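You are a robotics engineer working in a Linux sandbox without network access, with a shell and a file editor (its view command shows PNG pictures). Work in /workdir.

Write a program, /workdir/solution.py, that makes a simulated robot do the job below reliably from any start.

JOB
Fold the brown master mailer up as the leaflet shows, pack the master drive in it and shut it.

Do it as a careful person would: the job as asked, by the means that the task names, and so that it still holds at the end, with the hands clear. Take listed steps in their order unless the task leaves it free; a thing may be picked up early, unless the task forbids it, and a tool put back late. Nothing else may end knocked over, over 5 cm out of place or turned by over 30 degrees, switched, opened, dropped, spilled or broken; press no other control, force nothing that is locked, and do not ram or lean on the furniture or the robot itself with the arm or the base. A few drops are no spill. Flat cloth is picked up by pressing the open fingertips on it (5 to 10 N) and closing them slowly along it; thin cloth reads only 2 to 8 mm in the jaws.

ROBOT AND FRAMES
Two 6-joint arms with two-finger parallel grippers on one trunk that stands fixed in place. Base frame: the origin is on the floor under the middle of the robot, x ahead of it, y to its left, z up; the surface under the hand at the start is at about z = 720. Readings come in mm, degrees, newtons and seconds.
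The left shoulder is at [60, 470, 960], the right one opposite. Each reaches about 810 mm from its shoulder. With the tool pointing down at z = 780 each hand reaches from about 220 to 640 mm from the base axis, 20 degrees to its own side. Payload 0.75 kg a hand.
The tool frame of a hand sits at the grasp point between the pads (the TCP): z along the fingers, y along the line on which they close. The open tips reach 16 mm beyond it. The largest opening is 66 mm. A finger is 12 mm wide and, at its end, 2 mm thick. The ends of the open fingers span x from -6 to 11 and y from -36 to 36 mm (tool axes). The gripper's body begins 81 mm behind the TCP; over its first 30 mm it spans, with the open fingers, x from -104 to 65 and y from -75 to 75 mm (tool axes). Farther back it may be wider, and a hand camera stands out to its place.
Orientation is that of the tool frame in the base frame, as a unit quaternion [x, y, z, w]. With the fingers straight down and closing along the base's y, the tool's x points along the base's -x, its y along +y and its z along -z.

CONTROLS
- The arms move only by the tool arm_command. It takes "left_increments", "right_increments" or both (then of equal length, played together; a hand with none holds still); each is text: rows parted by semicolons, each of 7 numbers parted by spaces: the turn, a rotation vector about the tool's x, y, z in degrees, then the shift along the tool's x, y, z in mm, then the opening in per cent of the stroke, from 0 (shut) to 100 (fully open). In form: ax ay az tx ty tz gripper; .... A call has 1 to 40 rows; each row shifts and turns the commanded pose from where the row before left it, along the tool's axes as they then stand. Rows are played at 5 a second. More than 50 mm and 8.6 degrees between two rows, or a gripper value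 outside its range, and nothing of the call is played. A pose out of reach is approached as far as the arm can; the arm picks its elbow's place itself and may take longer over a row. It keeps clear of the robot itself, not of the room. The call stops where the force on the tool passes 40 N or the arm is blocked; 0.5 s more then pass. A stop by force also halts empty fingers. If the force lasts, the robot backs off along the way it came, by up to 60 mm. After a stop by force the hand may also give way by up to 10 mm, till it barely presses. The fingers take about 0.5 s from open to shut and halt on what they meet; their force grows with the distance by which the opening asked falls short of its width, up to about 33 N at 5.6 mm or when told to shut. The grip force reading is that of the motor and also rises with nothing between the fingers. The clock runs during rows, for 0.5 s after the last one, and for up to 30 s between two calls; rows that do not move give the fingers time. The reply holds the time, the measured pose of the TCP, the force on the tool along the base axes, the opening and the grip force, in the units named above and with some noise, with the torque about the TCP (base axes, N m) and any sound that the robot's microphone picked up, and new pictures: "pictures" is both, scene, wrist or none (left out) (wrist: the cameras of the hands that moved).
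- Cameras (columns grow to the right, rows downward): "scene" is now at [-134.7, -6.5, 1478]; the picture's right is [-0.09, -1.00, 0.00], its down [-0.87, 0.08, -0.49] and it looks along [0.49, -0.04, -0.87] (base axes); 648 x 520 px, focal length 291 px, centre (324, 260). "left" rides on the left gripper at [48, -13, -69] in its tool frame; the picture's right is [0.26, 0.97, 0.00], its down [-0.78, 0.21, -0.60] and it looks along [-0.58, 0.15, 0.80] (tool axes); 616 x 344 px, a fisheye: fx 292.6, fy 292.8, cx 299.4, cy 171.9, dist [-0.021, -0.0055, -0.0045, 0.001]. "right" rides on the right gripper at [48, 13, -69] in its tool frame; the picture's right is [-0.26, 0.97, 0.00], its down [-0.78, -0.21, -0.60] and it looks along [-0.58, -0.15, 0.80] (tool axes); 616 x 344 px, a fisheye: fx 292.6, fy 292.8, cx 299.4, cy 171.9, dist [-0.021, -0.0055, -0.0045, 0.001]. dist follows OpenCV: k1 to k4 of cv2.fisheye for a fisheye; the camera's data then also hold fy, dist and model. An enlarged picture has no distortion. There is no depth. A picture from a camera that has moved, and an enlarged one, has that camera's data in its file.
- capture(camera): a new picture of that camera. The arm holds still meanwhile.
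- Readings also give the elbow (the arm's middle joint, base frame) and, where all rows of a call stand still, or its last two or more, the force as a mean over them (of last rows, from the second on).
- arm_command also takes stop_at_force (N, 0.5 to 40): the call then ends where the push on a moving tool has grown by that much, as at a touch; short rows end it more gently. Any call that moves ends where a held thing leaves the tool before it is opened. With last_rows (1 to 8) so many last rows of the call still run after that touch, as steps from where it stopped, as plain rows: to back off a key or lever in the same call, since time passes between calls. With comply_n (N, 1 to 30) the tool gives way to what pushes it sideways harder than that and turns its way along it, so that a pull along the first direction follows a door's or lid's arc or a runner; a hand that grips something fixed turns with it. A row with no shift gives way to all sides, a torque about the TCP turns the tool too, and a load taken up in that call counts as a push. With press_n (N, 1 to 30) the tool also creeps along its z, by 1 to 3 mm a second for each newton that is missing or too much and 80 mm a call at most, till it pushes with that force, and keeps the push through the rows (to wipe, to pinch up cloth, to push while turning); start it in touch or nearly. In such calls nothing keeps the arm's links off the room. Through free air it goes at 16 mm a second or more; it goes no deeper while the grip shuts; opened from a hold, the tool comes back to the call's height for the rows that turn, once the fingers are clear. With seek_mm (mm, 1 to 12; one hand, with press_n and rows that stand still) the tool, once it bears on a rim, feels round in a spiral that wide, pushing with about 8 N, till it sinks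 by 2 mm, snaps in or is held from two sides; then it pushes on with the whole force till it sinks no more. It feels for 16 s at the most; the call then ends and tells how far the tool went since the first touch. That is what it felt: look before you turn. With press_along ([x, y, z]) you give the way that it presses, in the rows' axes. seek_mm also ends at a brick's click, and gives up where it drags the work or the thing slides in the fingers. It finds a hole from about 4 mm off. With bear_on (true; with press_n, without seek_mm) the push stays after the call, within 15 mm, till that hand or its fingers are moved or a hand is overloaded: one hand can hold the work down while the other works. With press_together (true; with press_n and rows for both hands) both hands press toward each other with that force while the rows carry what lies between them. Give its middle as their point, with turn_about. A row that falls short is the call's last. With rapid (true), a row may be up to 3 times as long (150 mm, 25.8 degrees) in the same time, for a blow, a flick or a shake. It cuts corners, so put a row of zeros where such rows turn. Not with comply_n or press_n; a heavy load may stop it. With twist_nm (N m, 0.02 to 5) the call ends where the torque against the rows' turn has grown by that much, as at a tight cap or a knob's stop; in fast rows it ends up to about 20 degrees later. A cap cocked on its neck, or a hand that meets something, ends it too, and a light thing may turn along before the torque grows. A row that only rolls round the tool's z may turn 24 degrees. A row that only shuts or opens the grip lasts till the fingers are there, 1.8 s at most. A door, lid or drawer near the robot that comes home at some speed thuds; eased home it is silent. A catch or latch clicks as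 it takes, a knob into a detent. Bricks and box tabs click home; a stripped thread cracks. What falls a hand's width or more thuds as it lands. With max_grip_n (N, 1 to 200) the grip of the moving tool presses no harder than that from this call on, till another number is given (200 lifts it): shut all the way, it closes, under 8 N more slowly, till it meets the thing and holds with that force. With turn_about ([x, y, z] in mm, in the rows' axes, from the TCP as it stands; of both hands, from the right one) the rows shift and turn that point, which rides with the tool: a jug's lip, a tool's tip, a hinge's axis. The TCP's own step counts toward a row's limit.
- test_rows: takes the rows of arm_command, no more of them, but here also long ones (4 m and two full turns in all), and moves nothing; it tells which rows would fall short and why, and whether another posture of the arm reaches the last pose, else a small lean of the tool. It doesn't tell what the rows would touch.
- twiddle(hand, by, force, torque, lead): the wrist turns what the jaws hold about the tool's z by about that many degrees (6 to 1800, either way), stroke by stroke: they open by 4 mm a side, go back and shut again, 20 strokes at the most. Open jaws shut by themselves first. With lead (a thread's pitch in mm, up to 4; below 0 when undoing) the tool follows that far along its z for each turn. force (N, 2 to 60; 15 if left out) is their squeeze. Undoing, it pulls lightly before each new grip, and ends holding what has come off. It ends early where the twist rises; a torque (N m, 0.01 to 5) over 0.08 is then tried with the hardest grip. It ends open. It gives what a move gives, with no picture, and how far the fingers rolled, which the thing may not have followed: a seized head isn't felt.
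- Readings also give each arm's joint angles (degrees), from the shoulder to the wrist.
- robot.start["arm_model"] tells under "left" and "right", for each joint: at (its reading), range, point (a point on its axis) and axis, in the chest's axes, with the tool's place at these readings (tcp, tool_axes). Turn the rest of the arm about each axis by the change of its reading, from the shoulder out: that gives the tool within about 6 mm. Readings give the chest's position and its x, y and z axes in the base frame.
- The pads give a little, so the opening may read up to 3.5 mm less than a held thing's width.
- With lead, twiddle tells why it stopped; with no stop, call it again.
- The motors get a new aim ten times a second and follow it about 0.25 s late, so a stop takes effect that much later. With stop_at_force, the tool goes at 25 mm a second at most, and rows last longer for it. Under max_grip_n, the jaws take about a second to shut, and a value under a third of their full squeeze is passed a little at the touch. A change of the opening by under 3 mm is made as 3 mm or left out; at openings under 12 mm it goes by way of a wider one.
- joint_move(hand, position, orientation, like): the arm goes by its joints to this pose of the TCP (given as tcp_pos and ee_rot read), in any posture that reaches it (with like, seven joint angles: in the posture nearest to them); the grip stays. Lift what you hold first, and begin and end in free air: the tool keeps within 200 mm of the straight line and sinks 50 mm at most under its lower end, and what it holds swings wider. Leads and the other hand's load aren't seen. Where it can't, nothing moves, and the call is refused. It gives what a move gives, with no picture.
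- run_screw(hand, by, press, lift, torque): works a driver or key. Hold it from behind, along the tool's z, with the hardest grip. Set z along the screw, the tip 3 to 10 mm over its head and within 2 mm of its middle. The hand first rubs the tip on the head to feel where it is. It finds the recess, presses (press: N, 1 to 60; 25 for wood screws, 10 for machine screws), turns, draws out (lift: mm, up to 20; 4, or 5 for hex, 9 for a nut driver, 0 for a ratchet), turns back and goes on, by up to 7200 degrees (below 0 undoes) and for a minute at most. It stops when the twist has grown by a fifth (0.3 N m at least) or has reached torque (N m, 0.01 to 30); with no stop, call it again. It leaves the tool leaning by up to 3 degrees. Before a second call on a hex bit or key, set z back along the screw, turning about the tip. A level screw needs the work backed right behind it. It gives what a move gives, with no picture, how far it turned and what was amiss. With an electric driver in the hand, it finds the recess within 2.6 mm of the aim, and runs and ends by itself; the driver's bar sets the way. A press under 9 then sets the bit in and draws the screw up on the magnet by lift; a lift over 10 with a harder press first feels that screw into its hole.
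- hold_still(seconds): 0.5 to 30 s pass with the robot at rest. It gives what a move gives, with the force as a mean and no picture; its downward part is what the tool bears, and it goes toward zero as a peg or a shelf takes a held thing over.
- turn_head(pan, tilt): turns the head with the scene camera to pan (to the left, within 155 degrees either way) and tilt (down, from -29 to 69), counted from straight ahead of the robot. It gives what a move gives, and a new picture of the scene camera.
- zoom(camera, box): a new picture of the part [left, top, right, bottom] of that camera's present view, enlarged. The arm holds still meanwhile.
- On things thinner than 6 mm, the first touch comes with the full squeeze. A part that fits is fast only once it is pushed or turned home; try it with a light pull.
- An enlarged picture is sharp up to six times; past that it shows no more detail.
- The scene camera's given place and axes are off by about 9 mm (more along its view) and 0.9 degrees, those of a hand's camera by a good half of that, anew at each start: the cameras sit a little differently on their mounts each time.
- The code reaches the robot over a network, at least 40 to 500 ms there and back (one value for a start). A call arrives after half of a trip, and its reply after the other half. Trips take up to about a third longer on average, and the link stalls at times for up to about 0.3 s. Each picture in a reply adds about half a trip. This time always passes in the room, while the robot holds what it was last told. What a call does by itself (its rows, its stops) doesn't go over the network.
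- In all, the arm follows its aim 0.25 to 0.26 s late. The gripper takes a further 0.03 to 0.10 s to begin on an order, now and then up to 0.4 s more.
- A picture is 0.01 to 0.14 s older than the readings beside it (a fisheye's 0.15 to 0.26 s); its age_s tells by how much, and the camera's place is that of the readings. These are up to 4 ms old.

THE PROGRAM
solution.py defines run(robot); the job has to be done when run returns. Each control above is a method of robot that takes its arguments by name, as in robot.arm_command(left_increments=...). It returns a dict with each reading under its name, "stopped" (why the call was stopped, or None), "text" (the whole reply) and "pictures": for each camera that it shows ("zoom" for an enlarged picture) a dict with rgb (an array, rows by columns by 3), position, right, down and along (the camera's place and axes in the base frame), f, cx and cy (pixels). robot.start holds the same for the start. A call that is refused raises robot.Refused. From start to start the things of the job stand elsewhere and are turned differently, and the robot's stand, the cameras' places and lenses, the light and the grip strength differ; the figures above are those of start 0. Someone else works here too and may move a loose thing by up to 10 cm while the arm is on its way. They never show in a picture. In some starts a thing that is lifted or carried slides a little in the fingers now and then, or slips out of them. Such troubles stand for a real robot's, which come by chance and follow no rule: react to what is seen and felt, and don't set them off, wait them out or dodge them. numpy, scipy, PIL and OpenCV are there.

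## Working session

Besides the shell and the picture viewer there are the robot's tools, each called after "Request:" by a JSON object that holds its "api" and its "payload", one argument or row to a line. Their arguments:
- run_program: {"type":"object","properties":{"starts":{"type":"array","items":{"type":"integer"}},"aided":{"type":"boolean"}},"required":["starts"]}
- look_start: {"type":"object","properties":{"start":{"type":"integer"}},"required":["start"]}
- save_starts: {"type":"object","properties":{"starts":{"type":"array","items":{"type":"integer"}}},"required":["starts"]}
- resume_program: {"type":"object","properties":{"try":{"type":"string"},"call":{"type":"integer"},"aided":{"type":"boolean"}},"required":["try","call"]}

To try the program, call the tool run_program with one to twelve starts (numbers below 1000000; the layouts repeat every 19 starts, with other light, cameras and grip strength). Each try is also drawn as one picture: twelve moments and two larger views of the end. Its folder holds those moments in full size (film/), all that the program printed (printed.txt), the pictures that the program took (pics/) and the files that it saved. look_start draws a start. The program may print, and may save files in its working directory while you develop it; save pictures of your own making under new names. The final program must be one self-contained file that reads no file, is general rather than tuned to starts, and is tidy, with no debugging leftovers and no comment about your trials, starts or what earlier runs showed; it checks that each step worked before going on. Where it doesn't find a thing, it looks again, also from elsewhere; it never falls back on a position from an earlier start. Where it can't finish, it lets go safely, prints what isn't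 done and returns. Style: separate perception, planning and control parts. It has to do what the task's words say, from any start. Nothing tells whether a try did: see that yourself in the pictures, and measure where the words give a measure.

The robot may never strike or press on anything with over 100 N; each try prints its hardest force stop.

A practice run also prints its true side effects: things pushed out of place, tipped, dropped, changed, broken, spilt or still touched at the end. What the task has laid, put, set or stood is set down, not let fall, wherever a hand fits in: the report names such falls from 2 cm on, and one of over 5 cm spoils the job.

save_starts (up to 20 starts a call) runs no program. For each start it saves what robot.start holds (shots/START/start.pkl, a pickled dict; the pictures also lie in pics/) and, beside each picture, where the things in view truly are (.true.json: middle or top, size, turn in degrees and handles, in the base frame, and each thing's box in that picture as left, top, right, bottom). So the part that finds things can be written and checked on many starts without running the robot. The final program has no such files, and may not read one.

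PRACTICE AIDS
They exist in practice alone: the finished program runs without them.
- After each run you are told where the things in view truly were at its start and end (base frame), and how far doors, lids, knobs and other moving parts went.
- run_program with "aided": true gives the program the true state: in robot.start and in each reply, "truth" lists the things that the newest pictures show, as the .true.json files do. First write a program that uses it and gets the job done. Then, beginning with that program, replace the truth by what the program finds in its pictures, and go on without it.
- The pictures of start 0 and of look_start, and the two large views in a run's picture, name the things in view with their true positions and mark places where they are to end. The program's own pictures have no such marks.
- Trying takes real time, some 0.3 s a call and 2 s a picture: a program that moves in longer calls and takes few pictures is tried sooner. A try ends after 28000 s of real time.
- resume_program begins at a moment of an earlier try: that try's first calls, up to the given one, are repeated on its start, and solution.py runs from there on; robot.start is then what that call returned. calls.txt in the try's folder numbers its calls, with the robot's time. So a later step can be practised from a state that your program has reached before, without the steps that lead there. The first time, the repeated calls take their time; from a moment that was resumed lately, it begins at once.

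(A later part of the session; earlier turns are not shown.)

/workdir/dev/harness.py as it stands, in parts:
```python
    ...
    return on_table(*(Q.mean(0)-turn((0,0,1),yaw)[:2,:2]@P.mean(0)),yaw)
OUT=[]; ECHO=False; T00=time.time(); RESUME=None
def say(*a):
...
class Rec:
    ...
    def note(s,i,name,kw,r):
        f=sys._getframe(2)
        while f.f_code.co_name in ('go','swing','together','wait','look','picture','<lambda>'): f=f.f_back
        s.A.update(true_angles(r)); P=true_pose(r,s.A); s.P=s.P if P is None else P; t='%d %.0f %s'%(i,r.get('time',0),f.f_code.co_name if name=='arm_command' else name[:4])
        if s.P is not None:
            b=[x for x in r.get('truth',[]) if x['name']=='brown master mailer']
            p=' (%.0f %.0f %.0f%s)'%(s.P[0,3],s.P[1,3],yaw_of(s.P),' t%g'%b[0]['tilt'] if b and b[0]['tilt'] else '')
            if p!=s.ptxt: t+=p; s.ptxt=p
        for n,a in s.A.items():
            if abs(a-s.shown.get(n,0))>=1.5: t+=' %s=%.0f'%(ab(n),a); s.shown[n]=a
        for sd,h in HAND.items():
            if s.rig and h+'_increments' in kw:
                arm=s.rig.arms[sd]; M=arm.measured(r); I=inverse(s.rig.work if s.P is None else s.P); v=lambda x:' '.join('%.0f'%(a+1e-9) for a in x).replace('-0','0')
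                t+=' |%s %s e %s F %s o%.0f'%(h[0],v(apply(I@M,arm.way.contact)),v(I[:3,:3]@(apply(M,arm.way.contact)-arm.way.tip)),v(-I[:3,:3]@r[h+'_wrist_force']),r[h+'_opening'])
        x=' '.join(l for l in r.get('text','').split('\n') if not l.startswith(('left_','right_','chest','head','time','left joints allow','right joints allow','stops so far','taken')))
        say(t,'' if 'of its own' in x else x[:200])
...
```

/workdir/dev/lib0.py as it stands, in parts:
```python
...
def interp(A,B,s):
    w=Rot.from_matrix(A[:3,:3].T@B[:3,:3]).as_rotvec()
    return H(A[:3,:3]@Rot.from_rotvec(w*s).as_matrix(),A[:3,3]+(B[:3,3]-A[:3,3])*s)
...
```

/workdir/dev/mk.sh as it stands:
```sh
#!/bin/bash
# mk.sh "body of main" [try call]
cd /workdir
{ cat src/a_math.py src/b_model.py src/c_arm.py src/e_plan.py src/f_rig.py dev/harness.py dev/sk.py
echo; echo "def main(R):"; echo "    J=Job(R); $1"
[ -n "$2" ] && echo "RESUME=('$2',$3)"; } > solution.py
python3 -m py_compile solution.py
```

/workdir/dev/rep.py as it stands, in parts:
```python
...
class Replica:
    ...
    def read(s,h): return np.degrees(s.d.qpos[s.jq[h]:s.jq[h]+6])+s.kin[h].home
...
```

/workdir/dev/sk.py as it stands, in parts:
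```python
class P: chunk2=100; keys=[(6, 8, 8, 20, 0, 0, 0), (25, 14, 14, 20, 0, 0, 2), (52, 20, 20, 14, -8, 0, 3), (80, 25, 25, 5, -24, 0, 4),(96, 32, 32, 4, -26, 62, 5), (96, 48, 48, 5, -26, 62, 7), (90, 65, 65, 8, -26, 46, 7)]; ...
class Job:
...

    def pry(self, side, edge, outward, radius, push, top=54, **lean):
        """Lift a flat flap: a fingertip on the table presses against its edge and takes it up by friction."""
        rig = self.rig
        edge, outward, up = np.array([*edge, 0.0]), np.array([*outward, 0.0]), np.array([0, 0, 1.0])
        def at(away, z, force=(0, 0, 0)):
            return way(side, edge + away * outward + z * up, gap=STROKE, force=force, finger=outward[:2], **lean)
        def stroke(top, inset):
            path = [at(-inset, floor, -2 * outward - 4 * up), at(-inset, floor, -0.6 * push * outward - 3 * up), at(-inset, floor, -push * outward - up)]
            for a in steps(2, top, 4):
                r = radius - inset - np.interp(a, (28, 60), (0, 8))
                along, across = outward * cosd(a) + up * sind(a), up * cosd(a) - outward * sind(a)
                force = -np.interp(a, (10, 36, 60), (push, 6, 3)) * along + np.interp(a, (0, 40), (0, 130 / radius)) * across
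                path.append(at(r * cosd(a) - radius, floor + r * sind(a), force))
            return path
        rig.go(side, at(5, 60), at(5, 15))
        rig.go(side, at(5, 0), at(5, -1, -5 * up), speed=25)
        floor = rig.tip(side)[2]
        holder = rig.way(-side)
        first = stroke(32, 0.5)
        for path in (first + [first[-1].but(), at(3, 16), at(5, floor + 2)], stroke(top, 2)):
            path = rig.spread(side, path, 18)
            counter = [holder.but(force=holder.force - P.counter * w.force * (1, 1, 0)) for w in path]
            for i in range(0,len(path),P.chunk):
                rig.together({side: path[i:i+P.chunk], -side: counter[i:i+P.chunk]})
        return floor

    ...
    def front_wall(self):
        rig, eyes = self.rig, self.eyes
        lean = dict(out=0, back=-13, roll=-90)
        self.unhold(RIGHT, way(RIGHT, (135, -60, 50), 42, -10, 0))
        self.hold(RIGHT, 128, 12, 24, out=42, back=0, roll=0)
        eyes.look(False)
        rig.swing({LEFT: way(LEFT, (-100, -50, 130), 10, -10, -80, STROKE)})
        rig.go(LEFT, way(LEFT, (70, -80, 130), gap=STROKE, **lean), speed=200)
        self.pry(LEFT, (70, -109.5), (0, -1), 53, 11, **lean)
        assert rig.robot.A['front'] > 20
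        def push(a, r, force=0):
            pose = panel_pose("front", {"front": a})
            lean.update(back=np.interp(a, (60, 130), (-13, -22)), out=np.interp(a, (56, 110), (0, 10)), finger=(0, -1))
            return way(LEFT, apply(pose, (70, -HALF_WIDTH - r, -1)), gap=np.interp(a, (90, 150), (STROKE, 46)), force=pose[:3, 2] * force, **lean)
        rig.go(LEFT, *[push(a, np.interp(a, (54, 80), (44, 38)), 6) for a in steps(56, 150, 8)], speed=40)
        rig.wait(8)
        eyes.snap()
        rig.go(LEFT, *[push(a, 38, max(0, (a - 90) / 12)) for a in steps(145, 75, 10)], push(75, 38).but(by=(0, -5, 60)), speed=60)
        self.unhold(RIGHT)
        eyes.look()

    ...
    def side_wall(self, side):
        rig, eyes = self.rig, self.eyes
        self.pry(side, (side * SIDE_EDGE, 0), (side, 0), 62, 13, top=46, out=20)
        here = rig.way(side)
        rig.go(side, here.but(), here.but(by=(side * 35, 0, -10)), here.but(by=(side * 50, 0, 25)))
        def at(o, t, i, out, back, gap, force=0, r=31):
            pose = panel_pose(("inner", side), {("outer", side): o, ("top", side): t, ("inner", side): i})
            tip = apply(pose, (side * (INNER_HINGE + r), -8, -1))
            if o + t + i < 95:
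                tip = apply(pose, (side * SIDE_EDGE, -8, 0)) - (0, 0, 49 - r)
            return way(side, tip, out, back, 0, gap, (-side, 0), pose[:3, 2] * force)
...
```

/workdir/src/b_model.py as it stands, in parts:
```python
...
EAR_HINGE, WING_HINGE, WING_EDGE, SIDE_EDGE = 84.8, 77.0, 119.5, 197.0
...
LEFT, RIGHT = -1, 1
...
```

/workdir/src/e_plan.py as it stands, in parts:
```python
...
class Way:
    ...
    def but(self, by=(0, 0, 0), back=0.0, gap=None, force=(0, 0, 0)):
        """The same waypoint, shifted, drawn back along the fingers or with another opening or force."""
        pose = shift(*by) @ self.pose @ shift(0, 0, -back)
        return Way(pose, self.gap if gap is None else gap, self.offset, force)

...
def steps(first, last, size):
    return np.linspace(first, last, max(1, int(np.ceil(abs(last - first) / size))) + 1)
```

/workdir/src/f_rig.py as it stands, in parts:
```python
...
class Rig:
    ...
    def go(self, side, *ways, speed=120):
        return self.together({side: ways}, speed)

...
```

```bash
cd /workdir; cat dev/rep.py dev/lo.py dev/mon.py; cat runs/021*/out.txt; ls runs/021*/ runs/021*/pics
```

```text
# local replica of robot + blank (design aid)
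import mujoco, pickle, json, sys, os
for _f in ('a_math','b_model','c_arm'): exec(open('/workdir/src/%s.py'%_f).read())
from scipy.spatial import ConvexHull
def pname(n): return n if isinstance(n,str) else ('l ' if n[1]<0 else 'r ')+n[0]
TN={'front':'front wall','back':'back wall','lid':'lid','tuck':'tuck flap','front ear':'front ear','back ear':'back ear','outer':'outer wall','top':'wall top','inner':'inner wall','wing':'lid wing'}
def tname(n): return 'brown master mailer '+(TN[n] if isinstance(n,str) else HAND[n[1]]+' '+TN[n[0]])
def S(v): return ' '.join('%.6f'%x for x in np.ravel(v))
def quat(R): q=Rotation.from_matrix(R).as_quat(); return S([q[3],*q[:3]])
LEN={'front':170,'back':170,'lid':154,'tuck':143,'front ear':48,'back ear':48,'outer':116,'top':109,'inner':109,'wing':100}
class Refused(Exception): pass
class Replica:
    Refused=Refused
    def __init__(s,start=12,pose=None,drive=None,ang={},seed=0,err=0.,kcrease=2.8e-5,mucard=.5):
        st=pickle.load(open('/workdir/shots/%d/start.pkl'%start,'rb')); tr={x['name']:x for x in json.load(open('/workdir/shots/%d/pics/000_scene.true.json'%start))['things']}
        s.rng=np.random.default_rng(seed); b=tr['brown master mailer']; d=tr['master drive']
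        pose=pose or (*b['centre'][:2],b['yaw']); drive=drive or (*d['centre'][:2],d['yaw'])
        s.kin={h:Kinematics(st['arm_model'][h],np.array([0,0,960.])) for h in ('left','right')}
        meshes=[]; 
        def mesh(V): meshes.append('<mesh name="m%d" vertex="%s"/>'%(len(meshes),S(np.array(V)/1000))); return 'm%d'%(len(meshes)-1)
        def body(n):
            par,p,o,out=PANELS[n]; out=np.array(out,float); k=n if isinstance(n,str) else n[0]
            parts=[out]
            if k=='inner': parts=[out[np.abs(out[:,0])<199]]
            if 'ear' in k: out[:,1]=np.sign(out[:,1])*np.maximum(np.abs(out[:,1]),62.5)
            if k=='front': parts=[out[(out[:,0]>9)],out[out[:,0]<-9],np.array([(-10,-56.5),(10,-56.5),(10,-100),(-10,-100)])]; parts[0]=np.r_[parts[0],[[10,-56.5]]]; parts[1]=np.r_[parts[1],[[-10,-56.5]]]
            x='<body name="%s"'%pname(n)+(' pos="%s" quat="%s"><freejoint name="box"/>'%(S([pose[0]/1e3,pose[1]/1e3,.72]),quat(turn((0,0,1),pose[2])[:3,:3])) if par is None else
               '><joint name="%s" pos="%s" axis="%s" armature="4e-5" damping=".004" stiffness="%f" frictionloss="%f" solreffriction=".004 1" solimpfriction=".999 .9999 .001"/>'%(pname(n),S([p[0]/1e3,p[1]/1e3,.0015]),S([o[1],-o[0],0]),kcrease*LEN[k]*57.3,kcrease*LEN[k]*7.5))
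            for i,P in enumerate(parts): x+='<geom name="%s#%d" type="mesh" mesh="%s" density="170" friction="%f .002 .0001" rgba=".75 .55 .33 1"/>'%(pname(n),i,mesh([(*q,z) for q in P for z in (0,3)]),mucard)
            return x+''.join(body(c) for c in PANELS if PANELS[c][0]==n)+'</body>'
        def box(nm,x,y,z,c='.25 .25 .28'): return '<geom name="%s" type="box" pos="%s" size="%s" rgba="%s 1" mass=".05" friction=".6 .002 .0001"/>'%(nm,S([np.mean(a)/1e3 for a in (x,y,z)]),S([abs(a[1]-a[0])/2e3 for a in (x,y,z)]),c)
        arms='';act=''; s.mount={}
        for h,K in s.kin.items():
            x=''
            for j in range(6):
                x+='<body name="%s%d" gravcomp="1"><joint name="%s%d" pos="%s" axis="%s" armature="%f" damping="%f" solreffriction=".004 1" solimpfriction=".98 .99 .001" frictionloss=".1"/><inertial pos="%s" mass=".3" diaginertia=".001 .001 .001"/>'%(h,j,h,j,S(K.points[j]/1e3),S(K.axes[j]),[.1,.3,.2,.03,.03,.02][j],STIFFNESS[j]*57.3e-3*.09,S(K.points[j]/1e3))
                if j in(1,2,4): x+='<geom name="%s link%d" type="capsule" fromto="%s" size="%f" rgba=".3 .3 .35 1"/>'%(h,j,S([K.points[j]/1e3,(K.points[{1:2,2:4}[j]] if j<4 else (K.points[4]+K.points[5])/2)/1e3]),.028)
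                act+='<position name="%s%d" joint="%s%d" kp="%f"/>'%(h,j,h,j,STIFFNESS[j]*57.3e-3)
            E=frame(spin(err*s.rng.normal(0,1,3)*[.6,.6,3]),err*s.rng.normal(0,1,3)*[1.2,1.2,.8]); s.mount[h]=E; T=K.tool@E
            x+='<body name="%s tool" gravcomp="1" pos="%s" quat="%s">'%(h,S(T[:3,3]/1e3),quat(T[:3,:3]))
            x+=box(h+' rail',(-25,25),(-75,75),(-100,-75))+box(h+' motor',(-25,25),(-28,28),(-140,-100))+box(h+' d405',(-113,-60),(-22,22),(-142,-98),'.6 .6 .65')+box(h+' mount',(-60,-25),(-18,18),(-130,-100))+box(h+' cam',(25,65),(-22,22),(-93,-70),'.2 .3 .6')
            for g in (1,-1):
                x+='<body name="%s f%d" gravcomp="1"><joint name="%s f%d" type="slide" axis="0 %d 0" range="0 .033" armature=".5" damping="60"/>'%(h,g,h,g,g)
                sec=[(16,-2,10,0,2),(0,-6,13,0,9),(-50,-24,33,5.5,29),(-75,-24,33,8,30)]
                for i in range(3): x+='<geom name="%s finger%d_%d" type="mesh" mesh="%s" mass=".02" friction="1 .005 .0001" condim="4" rgba=".15 .15 .15 1"/>'%(h,g,i,mesh([(a,g*b,z) for z,x0,x1,y0,y1 in sec[i:i+2] for a in (x0,x1) for b in (y0,y1)]))
                x+='</body>'
            act+='<position name="%s g" joint="%s f1" kp="24000" forcerange="-66 66"/>'%(h,h)
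            arms+=x+'</body>'*7
        xml='''<mujoco><compiler angle="radian"/><option timestep=".001" integrator="implicitfast" cone="elliptic" impratio="10"/>
<default><geom solref=".004 1" solimp=".98 .999 .0005"/></default><asset>%s</asset><worldbody>
<geom name="table" type="plane" pos="0 0 .72" size="1 1 .1" friction=".5 .002 .0001" rgba=".45 .6 .45 1"/>%s%s%s%s
<body name="drive" pos="%s" quat="%s"><freejoint name="drive"/><geom name="drive" type="box" size=".048 .027 .0105" mass=".12" friction=".5 .002 .0001" rgba="1 .45 .1 1"/></body></worldbody>
<contact>%s</contact><equality>%s</equality><actuator>%s</actuator></mujoco>'''
        card=body('base')
        xml=xml%(''.join(meshes),box('platform',(-100,178),(-380,380),(760,833),'.5 .5 .5'),box('leaflet',(625,630),(-500,500),(720,960),'.9 .9 .85'),card,arms,S([drive[0]/1e3,drive[1]/1e3,.7306]),quat(turn((0,0,1),drive[2])[:3,:3]),
            ''.join('<exclude body1="%s f1" body2="%s f-1"/><exclude body1="%s4" body2="%s tool"/><exclude body1="%s2" body2="%s4"/>'%((h,)*6) for h in s.kin),''.join('<joint joint1="%s f1" joint2="%s f-1" solref=".004 1"/>'%(h,h) for h in s.kin),act)
        m=s.m=mujoco.MjModel.from_xml_string(xml); d=s.d=mujoco.MjData(m)
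        s.cr=[n for n in PANELS if n!='base']; s.cq=np.array([m.joint(pname(n)).qposadr[0] for n in s.cr]); s.cj=np.array([m.joint(pname(n)).id for n in s.cr]); s.a0=np.array([ang.get(n,0.) for n in s.cr],float); d.qpos[s.cq]=np.radians(s.a0)
        s.jq={h:m.joint(h+'0').qposadr[0] for h in s.kin}; s.jd={h:m.joint(h+'0').dofadr[0] for h in s.kin}; s.ja={h:m.actuator(h+'0').id for h in s.kin}
        s.cmd={h:K.tool.copy() for h,K in s.kin.items()}; s.q={h:K.home.copy() for h,K in s.kin.items()}; s.g={h:66. for h in s.kin}; s.gs=dict(s.g); s.latched=set(); s.events=[]; s.touch={}; s.old={}; s.peak=0
        for h in s.kin: d.qpos[s.jq[h]+6:s.jq[h]+8]=.033; s.aim(h,s.q[h]); s.fric(h)
        s.owner=[m.geom(i).name.split(' ')[0] if m.geom(i).name.split(' ')[0] in s.kin else None for i in range(m.ngeom)]
        s.film=[]; s.wait(.3); s.start=s.reply(); s.start['arm_model']=st['arm_model']; s.start['pictures']=st['pictures']
    def aim(s,h,q): s.d.ctrl[s.ja[h]:s.ja[h]+6]=np.radians(q-s.kin[h].home)
    def fric(s,h):
        sag,band=s.kin[h].droop(s.q[h]); i=s.jd[h]; s.d.qfrc_applied[i:i+6]=sag*STIFFNESS/1e3; s.m.dof_frictionloss[i:i+6]=band*STIFFNESS/1e3
    def tick(s):
        d=s.d
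        for h in s.kin: s.gs[h]+=np.clip(s.g[h]-s.gs[h],-2.6,2.6); d.ctrl[s.ja[h]+6]=(s.gs[h] if s.gs[h]>0 else -3)/2e3
        a=np.degrees(d.qpos[s.cq]); e=a-s.a0; y=np.where(e*s.a0>=0,17+.626*np.abs(s.a0),17+.2*np.abs(s.a0)); ov=np.abs(e)-y
        s.a0+=np.sign(e)*(np.maximum(ov,0)*.02/4.5/1.626+np.maximum(ov-9,0)/1.626*.3)
        sp=s.a0.copy()
        for sd_ in (LEFT,RIGHT):
            ii=[s.cr.index((k,sd_)) for k in ('outer','top','inner')]
            if sd_ not in s.latched and abs(a[ii[0]]-90)<8 and abs(a[ii].sum()-270)<4: s.latched.add(sd_); s.events.append('click'); s.m.jnt_stiffness[s.cj[ii]]=3
            if sd_ in s.latched: sp[ii]=90
        s.m.qpos_spring[s.cq]=np.radians(sp); mujoco.mj_step(s.m,d,20)
    def forces(s):
        F={h:np.zeros(3) for h in s.kin}; f=np.zeros(6); d=s.d
        for i in range(d.ncon):
            c=d.contact[i]; o=s.owner[c.geom1],s.owner[c.geom2]
            if not(o[0] or o[1]): continue
            mujoco.mj_contactForce(s.m,d,i,f); w=c.frame.reshape(3,3).T@f[:3]
            if o[0]: F[o[0]]-=w
            if o[1]: F[o[1]]+=w
            if f[0]>.3:
                n=[s.m.geom(g).name.split('#')[0] for g in (c.geom1,c.geom2)]; n=[x.replace('left ','L.').replace('right ','R.').replace('finger1_','f+').replace('finger-1_','f-') for x in n]
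                n=[x[:-1] if x[2:4] in('f+','f-') else x for x in n]; k='/'.join(n if o[0] else n[::-1]); s.touch[k]=max(s.touch.get(k,0),f[0])
        return F
    def wait(s,t):
        for i in range(int(t/.02)): s.tick()
    def read(s,h): return np.degrees(s.d.qpos[s.jq[h]:s.jq[h]+6])+s.kin[h].home
    def bpose(s,n): b=s.d.body(n); return frame(b.xmat.reshape(3,3),b.xpos*1e3)
    def truth(s):
        T=s.bpose('base'); out=[dict(name='brown master mailer',centre=list(apply(T,[0,0,1.5])),yaw=round(yaw_of(T),1),tilt=round(np.degrees(np.arccos(min(1,T[2,2])))))]
        D=s.bpose('drive'); out.append(dict(name='master drive',centre=list(D[:3,3]),yaw=yaw_of(D),tilt=round(np.degrees(np.arccos(min(1,D[2,2]))))))
        for n,i in zip(s.cr,s.cq):
            p=PANELS[n][1]; v={'back ear':83.5,'front ear':-83.5}.get(n[0],p[1])
            out.append(dict(name=tname(n),now=np.degrees(s.d.qpos[i]),pivot=list(apply(s.bpose(pname(n)),[p[0],v,1.5]))))
        return out
    def reply(s,stopped=None):
        F=s.forces(); r=dict(stopped=stopped,time=s.d.time,truth=s.truth(),pictures={},text=' '.join(s.events+([stopped] if stopped else [])+['%s:%.0f'%kv for kv in s.touch.items() if kv[0] not in s.old or kv[1]>s.old[kv[0]]*1.4+2])); s.events=[]; s.old=s.touch; s.touch={}
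        r['chest position']=[0,0,960.]
        for h,K in s.kin.items():
            q=s.read(h); T=K.chain(q)[0]
            r.update({h+'_tcp_pos':list(T[:3,3]),h+'_ee_rot':list(Rotation.from_matrix(T[:3,:3]).as_quat()),h+'_wrist_force':list(F[h]),h+'_opening':s.d.qpos[s.jq[h]+6]*2e3,h+'_joint angles':list(np.insert(q,2,0))})
        s.film.append(s.d.qpos.copy()); return r
    def follow(s,Q,G,dt=.2):
        n=int(round(dt/.02)); F0=s.forces()
        for i in range(len(next(iter(Q.values())))):
            for h in Q:
                if G: s.g[h]=G[h][i]
            for k in range(n):
                for h in Q: s.aim(h,s.q[h]+(Q[h][i]-s.q[h])*(k+1)/n)
                s.tick()
                if k%3==2:
                    F=s.forces(); f=max(np.linalg.norm(F[h]) for h in Q); s.peak=max(s.peak,f)
                    if f>40:
                        for h in Q: s.q[h]=s.read(h); s.cmd[h]=s.kin[h].chain(s.q[h])[0]; s.aim(h,s.q[h])
                        s.wait(.5); return s.reply('force')
            for h in Q: s.q[h]=Q[h][i]; s.fric(h)
        s.wait(.7); return s.reply()
    def arm_command(s,pictures='none',**kw):
        Q={};G={}
        for h,K in s.kin.items():
            if h+'_increments' not in kw: continue
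            rows=np.array([[float(x) for x in r.split()] for r in kw[h+'_increments'].split(';')]); q=s.q[h]; Q[h]=[]; G[h]=rows[:,6]*.66
            if len(rows)>40 or np.linalg.norm(rows[:,:3],axis=1).max()>8.6 or np.linalg.norm(rows[:,3:6],axis=1).max()>50: raise Refused('rows')
            for r in rows:
                s.cmd[h]=s.cmd[h]@frame(spin(r[:3]),r[3:6]); q,e=K.solve(s.cmd[h],q)
                if e>.5 or (q<K.limits[:,0]).any() or (q>K.limits[:,1]).any(): s.events.append('LIMIT %s %s'%(h,q.round()))
                q=np.clip(q,*K.limits.T); Q[h].append(q)
        return s.follow(Q,G)
    def joint_move(s,hand,position,orientation,like=None):
        T=frame(Rotation.from_quat(orientation).as_matrix(),position); K=s.kin[hand]; q,e=K.solve(T,np.array(like)[JOINTS] if like is not None else s.q[hand])
        if e>.5 or (q<K.limits[:,0]).any() or (q>K.limits[:,1]).any(): raise Refused('joint_move %s'%q.round())
        s.cmd[hand]=T; n=int(np.abs(q-s.q[hand]).max()/12)+4
        return s.follow({hand:[s.q[hand]+(q-s.q[hand])*(i+1)/n for i in range(n)]},None)
    def hold_still(s,seconds): s.wait(seconds); return s.reply()
    def capture(s,camera): r=s.reply(); r['pictures']={'scene':s.start['pictures']['scene']}; return r
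    def zoom(s,camera,box): return s.reply()
    def turn_head(s,pan,tilt): return s.capture('scene')
    def render(s,k,eye=(-260,-330,300),at=(0,0,50),f=1.25,w=440,h=330):
        d=mujoco.MjData(s.m); d.qpos[:]=s.film[k]; mujoco.mj_kinematics(s.m,d); b=d.body('base'); T=on_table(*b.xpos[:2]*1e3,yaw_of(b.xmat.reshape(3,3)))
        E=apply(T,eye); z=unit(apply(T,at)-E); x=unit(np.cross(z,[0,0,1])); y=np.cross(z,x); X,Y=np.meshgrid(np.arange(w)-w/2,np.arange(h)-h/2)
        V=z*f*w+X[...,None]*x+Y[...,None]*y; V/=np.linalg.norm(V,axis=2,keepdims=True); gid=np.zeros(w*h,np.int32); D=np.zeros(w*h); N=np.zeros(w*h*3)
        s.m.geom_group[s.m.geom('platform').id]=3; s.m.geom_group[s.m.geom('leaflet').id]=3
        mujoco.mj_multiRay(s.m,d,E/1e3,V.ravel(),np.array([1,1,1,0,0,0],np.uint8),1,-1,gid,D,N,w*h,10.)
        N=N.reshape(h,w,3); gid=gid.reshape(h,w); im=s.m.geom_rgba[gid][...,:3]*(.55+.45*np.abs(N@unit([-.5,.3,.8])))[...,None]+.05
        bid=s.m.geom_bodyid[gid]; ed=(bid!=np.roll(bid,1,0))|(bid!=np.roll(bid,1,1)); im[ed]*=.3
        im=(np.clip(im,0,1)*255).astype(np.uint8)[...,::-1].copy(); cv2.putText(im,str(k),(4,16),0,.55,(255,255,255),2); return im
    def sheet(s,ks,n=3,**kw):
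        ims=[s.render(k,**kw) for k in ks]
        while len(ims)%n: ims.append(ims[0]*0)
        cv2.imwrite('/workdir/pics/t.png',np.vstack([np.hstack(ims[i:i+n]) for i in range(0,len(ims),n)]))
# usage: python3 dev/lo.py "code"   (r = replica is made by the code)
import sys
exec(open('/workdir/dev/rep.py').read())
for _f in ('src/e_plan.py','src/f_rig.py','dev/harness.py','dev/sk.py'): exec(compile(open('/workdir/'+_f).read(),_f,'exec'))
ECHO=True
def job(*a,**k):
    global r,J
    r=Replica(*a,**k); J=Job(Rec(r)); return J
try: exec(sys.argv[1])
except Trouble as e: print('TROUBLE',e)
if len(sys.argv)>2: exec(sys.argv[2])
import sys,glob,cv2,numpy as np
d=sorted(glob.glob('/workdir/runs/'+sys.argv[1]+'*'))[-1]
fs=[f for f in sorted(glob.glob(d+'/pics/*.png')) if not f.split('/')[-1].startswith('000')]
if len(sys.argv)>2 and sys.argv[2]: fs=[f for f in fs if any(k in f.split('/')[-1] for k in sys.argv[2].split(','))]
if len(sys.argv)>3: fs=eval('fs['+sys.argv[3]+']')
n=3 if len(fs)<=9 else 4
w=520 if n==3 else 460; h=int(w*.8); ims=[]
for f in fs:
    im=cv2.imread(f); s=min(w/im.shape[1],h/im.shape[0]); im=cv2.resize(im,None,fx=s,fy=s,interpolation=cv2.INTER_AREA)
    o=np.zeros((h,w,3),np.uint8); o[:im.shape[0],:im.shape[1]]=im[:h,:w]; cv2.putText(o,f.split('/')[-1][:-4],(4,16),0,.55,(255,255,0),2); ims.append(o)
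while len(ims)%n: ims.append(ims[0]*0)
cv2.imwrite('/workdir/pics/t.png',np.vstack([np.hstack(ims[i:i+n]) for i in range(0,len(ims),n)]))
1 1 join (315 104 -88) 
2 2 join 
3 0 capt 
4 8 back_wall |l -127 174 98 e -2 -2 -2 F 1 1 0 o66 |r 57 171 100 e -1 1 0 F -2 2 0 o0 
5 10 hold |r 59 171 22 e 1 1 0 F -3 4 -2 o0 
6 13 hold (316 105 -88) |r 59 170 4 e 0 1 0 F 0 0 -23 o0 
7 14 pry |l -128 172 13 e -3 -4 -2 F 0 1 -1 o66 
8 16 pry |l -125 176 -1 e -1 0 0 F 4 6 -12 o66 
9 23 pry (317 106 -88) lw=7 |l -124 173 0 e 0 -2 -1 F -1 -1 -1 o66 |r 59 170 4 e 0 1 0 F -3 3 -24 o0 
10 28 pry lw=65 |l -93 172 27 e 4 -2 0 F 4 4 -1 o66 |r 59 170 3 e 0 2 0 F -6 2 -25 o0 
11 36 back_wall lw=31 |l -130 141 13 e 0 2 1 F 0 0 -1 o66 
12 38 unhold (317 107 -88) |r 60 169 22 e 0 1 -1 F 4 -4 2 o0 
13 41 hold |r 62 -30 21 e -2 0 0 F 2 -2 4 o0 
14 44 hold (318 110 -88) |r 63 -30 8 e -4 2 5 F -5 2 -24 o0 
15 46 back_wall |l -95 142 3 e 1 0 0 F 1 3 -2 o66 
16 49 back_wall (320 109 -89) B=5 lw=36 |l -91 141 15 e -2 3 -1 F 0 2 -1 o2 
17 56 back_wall (320 109 -90) B=46 lid=6 lw=30 |l -91 103 70 e -1 0 -1 F 0 1 2 o2 
18 58 unhold |r 66 -32 23 e -1 1 -1 F 3 -2 3 o0 
19 61 back_wall (381 109 -90) |l -91 105 70 e 0 -1 0 F -1 3 -1 o2 |r 68 -28 22 e 0 1 -2 F -2 3 -2 o0 
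20 65 hold (382 109 -90) |r 76 -97 21 e 0 0 -1 F 3 -1 4 o0 
21 68 hold (383 111 -91) |r 75 -99 7 e -4 1 4 F -1 0 -29 o0 
22 75 back_wall (358 109 -94) lid=28 lbe=-9 lw=-31 |l -91 1 46 e -5 5 6 F 7 6 -19 o3 
23 84 hold (356 109 -95) lid=21 lbe=-30 
24 0 zoom 
25 89 back_wall (387 107 -93) B=87 lid=5 lbe=-14 lw=4 |l -92 50 86 e 1 1 -1 F -1 -1 -1 o2 
26 90 back_wall lid=7 rbe=-14 |l -141 48 100 e -1 1 -3 F 0 -2 2 o40 
27 0 capt 
28 95 unhold (386 106 -93) |r 134 -58 50 e 0 2 0 F 3 -3 3 o0 
29 96 hold |r 129 13 22 e 1 0 0 F -2 2 -1 o0 
30 99 hold (386 107 -93) |r 127 14 3 e -1 1 0 F -5 4 -29 o0 
31 104 front_wall |l -100 -51 130 e 0 0 0 F -2 -3 1 o66 
32 106 front_wall (387 107 -93) |l 71 -81 129 e 1 -1 -1 F 2 0 0 o66 
33 108 pry |l 68 -115 13 e -3 0 -2 F 1 0 -1 o66 
34 109 pry |l 69 -114 -1 e -1 1 0 F 8 4 -11 o66 
35 116 pry |l 70 -114 0 e -1 1 -1 F 1 0 -1 o66 |r 127 13 3 e -1 2 0 F -3 3 -32 o0 
36 121 pry (389 107 -94) |l 67 -74 34 e -5 10 -1 F 3 2 -1 o66 |r 127 14 3 e -1 2 0 F -1 -1 -28 o0 
TROUBLE 
runs/021_start12/:
calls.txt
film
film.png
out.txt
pics
printed.txt
rec.pkl
solution.py

runs/021_start12/pics:
000_left.json
000_left.png
000_right.json
000_right.png
000_scene.json
000_scene.png
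003_scene.json
003_scene.png
035_zoom.json
035_zoom.png
039_scene.json
039_scene.png
```

View /workdir/start0/pics/000_scene.png

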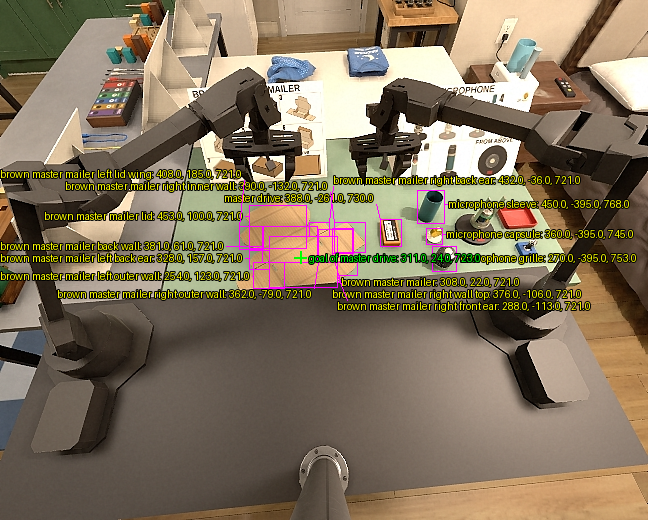

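View /workdir/runs/021_start12/film.png

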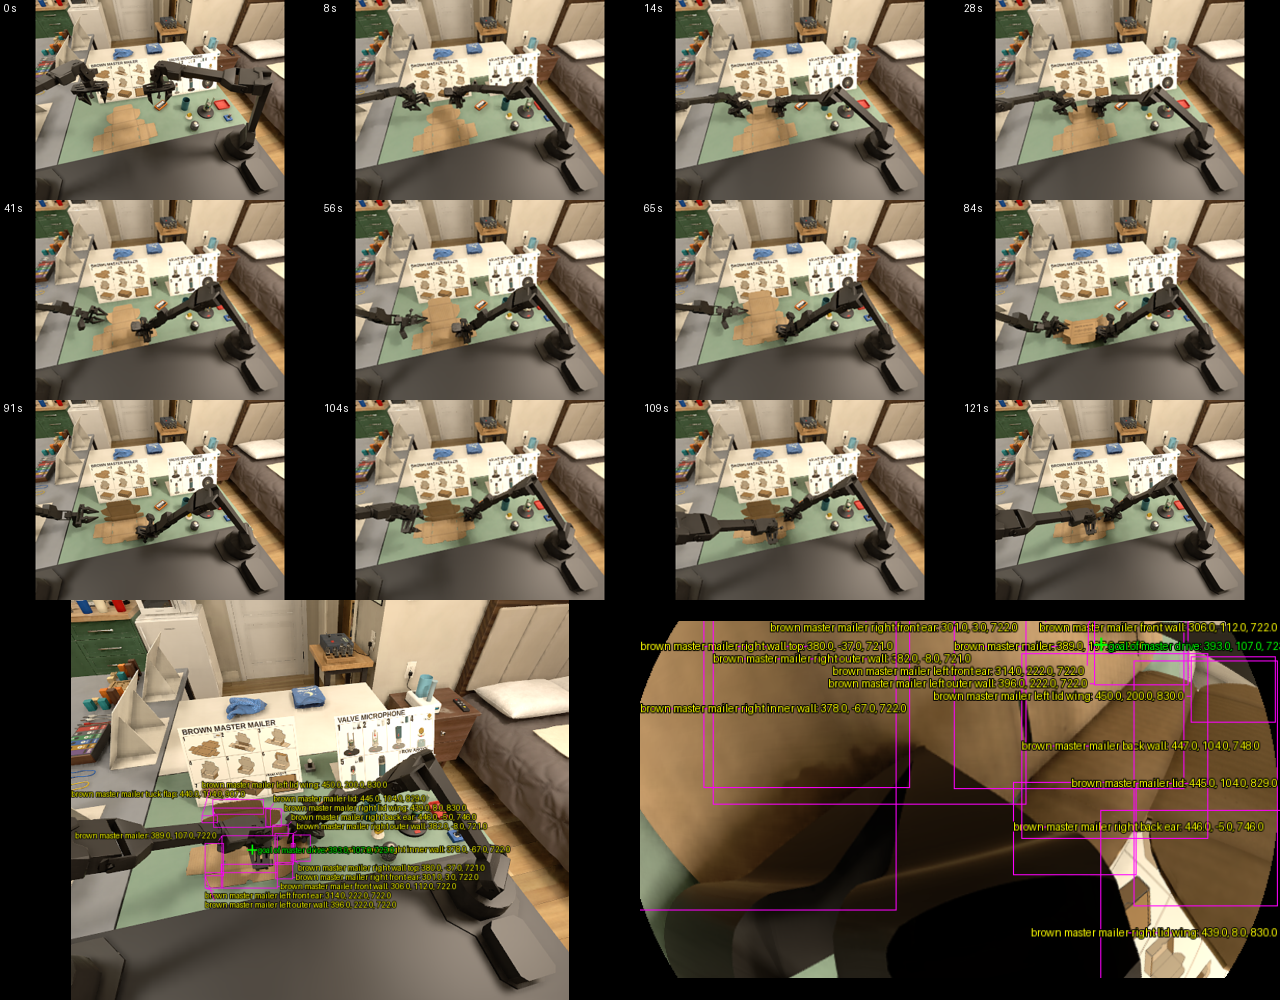

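View /workdir/runs/021_start12/pics/035_zoom.png

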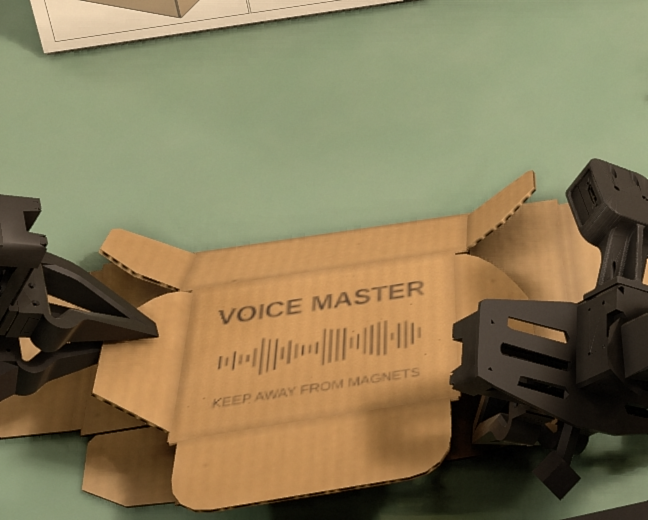

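```bash
cd /workdir; cat runs/021*/calls.txt | cut -c1-150; cat runs/021*/printed.txt | head -20; ls runs/021*/film
```

```text
1 0.9 s joint_move
2 1.9 s joint_move
3 2.3 s capture
4 8.2 s arm_command
5 9.9 s arm_command
6 12.8 s arm_command
7 14.4 s arm_command
8 16.2 s arm_command
9 22.7 s arm_command
10 28.0 s arm_command
11 35.9 s arm_command
12 38.5 s arm_command
13 41.1 s arm_command
14 43.8 s arm_command
15 45.8 s arm_command
16 48.6 s arm_command
17 56.0 s arm_command
18 58.5 s arm_command
19 60.9 s arm_command
20 64.9 s arm_command
21 67.9 s arm_command
22 75.2 s arm_command
23 84.0 s hold_still
24 84.4 s zoom
25 88.6 s arm_command
26 90.4 s arm_command
27 90.8 s capture
28 94.6 s arm_command
29 96.3 s arm_command
30 99.3 s arm_command
31 103.7 s arm_command
32 105.5 s arm_command
33 107.5 s arm_command
34 109.3 s arm_command
35 115.8 s arm_command
36 121.1 s arm_command
00_0s.png
01_8s.png
02_14s.png
03_28s.png
04_41s.png
05_56s.png
06_65s.png
07_84s.png
08_91s.png
09_104s.png
10_109s.png
11_121s.png
```

```bash
cd /workdir; sed -i "s/v=lambda x:' '.join('%.0f'%(a+1e-9) for a in x).replace('-0','0')/v=lambda x:' '.join(('%.1f' if FINE else '%.0f')%(a+1e-9) for a in x).replace('-0 ','0 ')/; s/^OUT=\[\]; ECHO=False;/OUT=[]; FINE=False; ECHO=False;/" dev/harness.py
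dev/mk.sh "J.back_wall(); P.chunk=3; globals()['FINE']=True; J.front_wall()" 021 34
```

```text
(no output)
```

Request:
{"api": "resume_program", "payload": {
  "try": "021",
  "call": 34,
  "aided": true
}}

```text
refused: try: one of 010_start14, 011_start14, 012_start14, 013_start14, 014_start14, 015_start14, 016_start14, 017_start14, 018_start14, 019_start14, 020_start12, 021_start12
```

Request:
{"api": "resume_program", "payload": {
  "try": "021_start12",
  "call": 34,
  "aided": true
}}

```text
start 12: the program ran to its end; ended at 136 s after 18 calls; force stops 0; side effects: master box right side is still touched; picture: runs/022_start12/film.png
truly, at the start (base frame, mm): brown master mailer middle [315.0, 104.0, 721.0], turned -88.0 degrees; master drive middle [510.0, -174.0, 730.0], turned -57.0 degrees; brown master mailer inside top [319.0, 104.0, 723.0], turned -88.0 degrees; brown master mailer right inner wall middle [322.0, -70.0, 721.0], turned to 0.0 degrees (shut 90.0, open 0.0); brown master mailer right wall top middle [321.0, -41.0, 721.0], turned to 0.0 degrees (shut 90.0, open 0.0); brown master mailer right outer wall middle [320.0, -11.0, 721.0], turned to -0.0 degrees (shut 90.0, open 0.0); brown master mailer left back ear middle [392.0, 217.0, 721.0], turned to 0.0 degrees (shut 90.0, open 0.0); brown master mailer left outer wall middle [310.0, 219.0, 721.0], turned to -0.0 degrees (shut 90.0, open 0.0); brown master mailer back wall middle [398.0, 107.0, 721.0], turned to -0.0 degrees (shut 90.0, open 0.0); brown master mailer left wall top middle [309.0, 249.0, 721.0], turned to 0.0 degrees (shut 90.0, open 0.0); brown master mailer right back ear middle [401.0, -2.0, 721.0], turned to 0.0 degrees (shut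 90.0, open 0.0); brown master mailer right front ear middle [238.0, -9.0, 721.0], turned to -0.0 degrees (shut 90.0, open 0.0); brown master mailer left lid wing middle [477.0, 207.0, 721.0], turned to 0.0 degrees (shut 90.0, open 0.0); brown master mailer left inner wall middle [308.0, 278.0, 721.0], turned to 0.0 degrees (shut 90.0, open 0.0); brown master mailer lid middle [479.0, 110.0, 721.0], turned to -0.0 degrees (shut 90.0, open 0.0); brown master mailer left front ear middle [229.0, 210.0, 721.0], turned to -0.0 degrees (shut 90.0, open 0.0)
truly, at the end (base frame, mm): brown master mailer middle [390.0, 108.0, 722.0], turned -94.0 degrees; master drive middle [510.0, -174.0, 730.0], turned -57.0 degrees; brown master mailer inside top [394.0, 107.0, 723.0], turned -94.0 degrees; brown master mailer right wall top middle [380.0, -37.0, 721.0], turned to 1.4 degrees (shut 90.0, open 0.0); brown master mailer right outer wall middle [382.0, -7.0, 721.0], turned to -0.2 degrees (shut 90.0, open 0.0); brown master mailer right inner wall middle [378.0, -66.0, 722.0], turned to 0.0 degrees (shut 90.0, open 0.0); brown master mailer right back ear middle [446.0, -5.0, 746.0], turned to -14.0 degrees (shut 90.0, open 0.0); brown master mailer right front ear middle [301.0, 4.0, 722.0], turned to 0.9 degrees (shut 90.0, open 0.0); brown master mailer front wall middle [307.0, 113.0, 722.0], turned to -0.0 degrees (shut 90.0, open 0.0); brown master mailer right lid wing middle [439.0, 8.0, 830.0], turned to 0.4 degrees (shut 90.0, open 0.0); brown master mailer back wall middle [448.0, 104.0, 748.0], turned to 86.7 degrees (shut 90.0, open 0.0); brown master mailer lid middle [446.0, 104.0, 829.0], turned to 7.1 degrees (shut 90.0, open 0.0); brown master mailer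 tuck flap middle [441.0, 104.0, 907.0], turned to 0.3 degrees (shut 90.0, open 0.0); brown master mailer left front ear middle [316.0, 223.0, 722.0], turned to 0.0 degrees (shut 90.0, open 0.0); brown master mailer left outer wall middle [398.0, 222.0, 722.0], turned to -0.0 degrees (shut 90.0, open 0.0); brown master mailer left lid wing middle [451.0, 200.0, 830.0], turned to 3.1 degrees (shut 90.0, open 0.0)
truly, parts that move: brown master mailer right inner wall turns from 90 (shut) to 0 (open) degrees: 0 at the start, 0 to 0 on the way, 0 at the end; brown master mailer right wall top turns from 90 (shut) to 0 (open) degrees: 0 at the start, 0 to 1.4 on the way, 1.4 at the end; brown master mailer right outer wall turns from 90 (shut) to 0 (open) degrees: -0 at the start, -0.2 to 1 on the way, -0.2 at the end; brown master mailer left back ear turns from 90 (shut) to 0 (open) degrees: 0 at the start, -30.3 to 0 on the way, -14 at the end; brown master mailer left outer wall turns from 90 (shut) to 0 (open) degrees: -0 at the start, -0 to 0.2 on the way, -0 at the end; brown master mailer back wall turns from 90 (shut) to 0 (open) degrees: -0 at the start, -0.1 to 87.4 on the way, 86.7 at the end; brown master mailer left wall top turns from 90 (shut) to 0 (open) degrees: 0 at the start, 0 to 0.1 on the way, 0 at the end; brown master mailer right back ear turns from 90 (shut) to 0 (open) degrees: 0 at the start, -14.1 to 0.2 on the way, -14 at the end
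```

```bash
cd /workdir; tail -n +33 runs/022*/out.txt | cut -d'|' -f1,2
```

```text
33 108 pry |l 67.5 -115.1 12.6 e -2.8 -0.5 -2.4 F 1.2 0.5 -1.4 o66 
34 109 pry |l 69.1 -113.9 -1.4 e -1.1 0.8 -0.4 F 7.6 3.7 -11.1 o66 
35 112 pry |l 68.9 -113.6 -1.6 e -1.3 -4.5 -0.1 F 8.3 10.5 -13.3 o66 
36 113 pry |l 69.4 -109.8 -1.2 e -0.7 -0.4 0.2 F 7.7 15.3 -8.5 o66 
37 114 pry F=3 |l 69.3 -110.1 1.5 e -0.9 -1.2 -5.7 F 0.2 10.1 4.1 o66 
38 116 pry (388 107 -93 t1) F=12 |l 69.6 -108.9 10.2 e -1.1 -2.4 -7.0 F -0.4 7.8 5.5 o66 
39 118 pry (389 107 -93) F=0 |l 63.5 -81.7 25.9 e -8.5 19.8 0.1 F -0.4 -0.4 2.4 o66 
40 119 pry |l 73.2 -98.0 27.8 e 1.2 3.5 1.9 F -2.0 -1.0 2.6 o66 
41 120 pry |l 70.1 -108.5 17.1 e -1.9 0.3 -2.8 F 3.0 0.7 -0.9 o66 
42 122 pry |l 71.2 -113.4 11.5 e -0.9 0.8 -1.4 F -0.5 -0.3 -0.5 o66 
43 123 pry |l 70.9 -113.9 2.5 e -1.2 1.4 -1.2 F -0.9 -0.2 -2.1 o66 
44 124 pry |l 71.4 -115.3 -0.8 e -0.7 0.5 -1.4 F -0.4 -0.7 -1.6 o66 
45 126 pry |l 71.4 -114.3 -1.3 e -0.7 -5.5 0.1 F 9.4 8.9 -14.2 o66 
46 127 pry |l 71.8 -109.9 -1.0 e -0.3 -1.1 0.4 F 5.1 10.8 -7.8 o66 
47 129 pry |l 71.5 -109.5 -0.1 e -0.5 -1.0 -4.0 F -1.0 9.6 3.1 o66 
48 130 pry (389 107 -94) F=10 |l 72.0 -109.1 8.1 e -0.1 -2.7 -6.3 F -1.1 9.0 4.9 o66 
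49 132 pry (390 108 -94) F=-0 |l 64.1 -81.3 23.8 e -9.2 20.9 -0.0 F -0.9 -0.8 2.4 o66 
50 133 pry |l 66.5 -81.1 27.9 e -6.7 15.5 -0.5 F -0.5 0.1 2.8 o66 
51 134 pry |l 67.3 -75.6 32.5 e -5.7 12.1 -0.9 F 2.3 1.4 0.4 o66 
52 135 pry |l 67.6 -74.0 32.9 e -5.3 10.6 -1.7 F 3.4 1.7 -1.1 o66 
TROUBLE 
```

```bash
cd /workdir; python3 - <<'E'
s=open('dev/sk.py').read()
s=s.replace("def pry(self, side, edge, outward, radius, push, top=54, **lean):","def pry(self, side, edge, outward, radius, push, top=54, length=0, **lean):")
s=s.replace("np.interp(a, (0, 40), (0, 130 / radius)) * across","(np.interp(a, (0, 12, 30), (.3, 1.1, 1.9)) * length / radius if length else np.interp(a, (0, 40), (0, 130 / radius))) * across")
s=s.replace("force = -np.interp(a, (10, 36, 60), (push, 6, 3)) * along","force = -(np.interp(a, (32, 60), (push, 5)) if length else np.interp(a, (10, 36, 60), (push, 6, 3))) * along")
s=s.replace("self.pry(LEFT, (70, -109.5), (0, -1), 53, 11, **lean)","self.pry(LEFT, (70, -109.5), (0, -1), 53, 18, length=170, **lean)")
s=s.replace("self.pry(side, (side * SIDE_EDGE, 0), (side, 0), 62, 13, top=46, out=20)","self.pry(side, (side * SIDE_EDGE, 0), (side, 0), 62, 15, top=46, length=109, out=20)")
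s=s.replace("""        rig.go(LEFT, *[push(a, np.interp(a, (54, 80), (44, 38)), 6) for a in steps(56, 150, 8)], speed=40)
""","""        for a in steps(56, 150, 12):
            rig.go(LEFT, push(a, np.interp(a, (54, 80), (44, 38)), 9), speed=40)
""")
s=s.replace("""        rig.go(LEFT, *[push(a, 38, max(0, (a - 90) / 12)) for a in steps(145, 75, 10)], push(75, 38).but(by=(0, -5, 60)), speed=60)
""","""        for a in steps(140, 75, 15):
            rig.go(LEFT, push(a, 38, max(0, (a - 90) / 7)), speed=60)
        rig.go(LEFT, push(75, 38).but(by=(0, -5, 60)), speed=60)
""")
s=s.replace("""        assert rig.robot.A['front'] > 20""","""        assert rig.robot.A['front'] > 20
        P.chunk = 100""")
open('dev/sk.py','w').write(s)
E
dev/mk.sh "J.back_wall(); P.chunk=4; globals()['FINE']=True; J.front_wall()" 021 34
```

```text
(no output)
```

Request:
{"api": "resume_program", "payload": {
  "try": "021_start12",
  "call": 34,
  "aided": true
}}

```text
start 12: the program ran to its end; ended at 168 s after 35 calls; force stops 0; side effects: none; picture: runs/023_start12/film.png
truly, at the start (base frame, mm): brown master mailer middle [315.0, 104.0, 721.0], turned -88.0 degrees; master drive middle [510.0, -174.0, 730.0], turned -57.0 degrees; brown master mailer inside top [319.0, 104.0, 723.0], turned -88.0 degrees; brown master mailer right inner wall middle [322.0, -70.0, 721.0], turned to 0.0 degrees (shut 90.0, open 0.0); brown master mailer right wall top middle [321.0, -41.0, 721.0], turned to 0.0 degrees (shut 90.0, open 0.0); brown master mailer right outer wall middle [320.0, -11.0, 721.0], turned to -0.0 degrees (shut 90.0, open 0.0); brown master mailer left back ear middle [392.0, 217.0, 721.0], turned to 0.0 degrees (shut 90.0, open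 0.0); brown master mailer left outer wall middle [310.0, 219.0, 721.0], turned to -0.0 degrees (shut 90.0, open 0.0); brown master mailer back wall middle [398.0, 107.0, 721.0], turned to -0.0 degrees (shut 90.0, open 0.0); brown master mailer left wall top middle [309.0, 249.0, 721.0], turned to 0.0 degrees (shut 90.0, open 0.0); brown master mailer right back ear middle [401.0, -2.0, 721.0], turned to 0.0 degrees (shut 90.0, open 0.0); brown master mailer right front ear middle [238.0, -9.0, 721.0], turned to -0.0 degrees (shut 90.0, open 0.0); brown master mailer left lid wing middle [477.0, 207.0, 721.0], turned to 0.0 degrees (shut 90.0, open 0.0); brown master mailer left inner wall middle [308.0, 278.0, 721.0], turned to 0.0 degrees (shut 90.0, open 0.0); brown master mailer lid middle [479.0, 110.0, 721.0], turned to -0.0 degrees (shut 90.0, open 0.0); brown master mailer left front ear middle [229.0, 210.0, 721.0], turned to -0.0 degrees (shut 90.0, open 0.0)
truly, at the end (base frame, mm): brown master mailer middle [417.0, 103.0, 722.0], turned -104.0 degrees; master drive middle [510.0, -174.0, 730.0], turned -57.0 degrees; brown master mailer inside top [421.0, 102.0, 723.0], turned -104.0 degrees; brown master mailer right wall top middle [382.0, -37.0, 722.0], turned to 1.3 degrees (shut 90.0, open 0.0); brown master mailer right outer wall middle [389.0, -8.0, 721.0], turned to -0.0 degrees (shut 90.0, open 0.0); brown master mailer right inner wall middle [375.0, -65.0, 722.0], turned to 0.0 degrees (shut 90.0, open 0.0); brown master mailer right back ear middle [453.0, -18.0, 746.0], turned to -14.0 degrees (shut 90.0, open 0.0); brown master mailer right front ear middle [332.0, 12.0, 746.0], turned to -0.7 degrees (shut 90.0, open 0.0); brown master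 mailer right lid wing middle [448.0, -4.0, 830.0], turned to 0.4 degrees (shut 90.0, open 0.0); brown master mailer front wall middle [359.0, 118.0, 747.0], turned to 82.7 degrees (shut 90.0, open 0.0); brown master mailer lid middle [472.0, 90.0, 829.0], turned to 7.4 degrees (shut 90.0, open 0.0); brown master mailer back wall middle [474.0, 89.0, 748.0], turned to 86.2 degrees (shut 90.0, open 0.0); brown master mailer tuck flap middle [467.0, 91.0, 907.0], turned to 0.2 degrees (shut 90.0, open 0.0); brown master mailer left lid wing middle [495.0, 183.0, 830.0], turned to 3.0 degrees (shut 90.0, open 0.0); brown master mailer left front ear middle [386.0, 224.0, 746.0], turned to -0.7 degrees (shut 90.0, open 0.0); brown master mailer left outer wall middle [445.0, 215.0, 721.0], turned to -0.0 degrees (shut 90.0, open 0.0)
truly, parts that move: brown master mailer right inner wall turns from 90 (shut) to 0 (open) degrees: 0 at the start, 0 to 0 on the way, 0 at the end; brown master mailer right wall top turns from 90 (shut) to 0 (open) degrees: 0 at the start, 0 to 1.4 on the way, 1.3 at the end; brown master mailer right outer wall turns from 90 (shut) to 0 (open) degrees: -0 at the start, -0.2 to 2.3 on the way, -0 at the end; brown master mailer left back ear turns from 90 (shut) to 0 (open) degrees: 0 at the start, -14 to 0 on the way, -14 at the end; brown master mailer left outer wall turns from 90 (shut) to 0 (open) degrees: -0 at the start, -0.2 to -0 on the way, -0 at the end; brown master mailer back wall turns from 90 (shut) to 0 (open) degrees: -0 at the start, -0 to 86.8 on the way, 86.2 at the end; brown master mailer left wall top turns from 90 (shut) to 0 (open) degrees: 0 at the start, 0 to 0.1 on the way, 0.1 at the end; brown master mailer right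 back ear turns from 90 (shut) to 0 (open) degrees: 0 at the start, -14 to 0 on the way, -14 at the end
```

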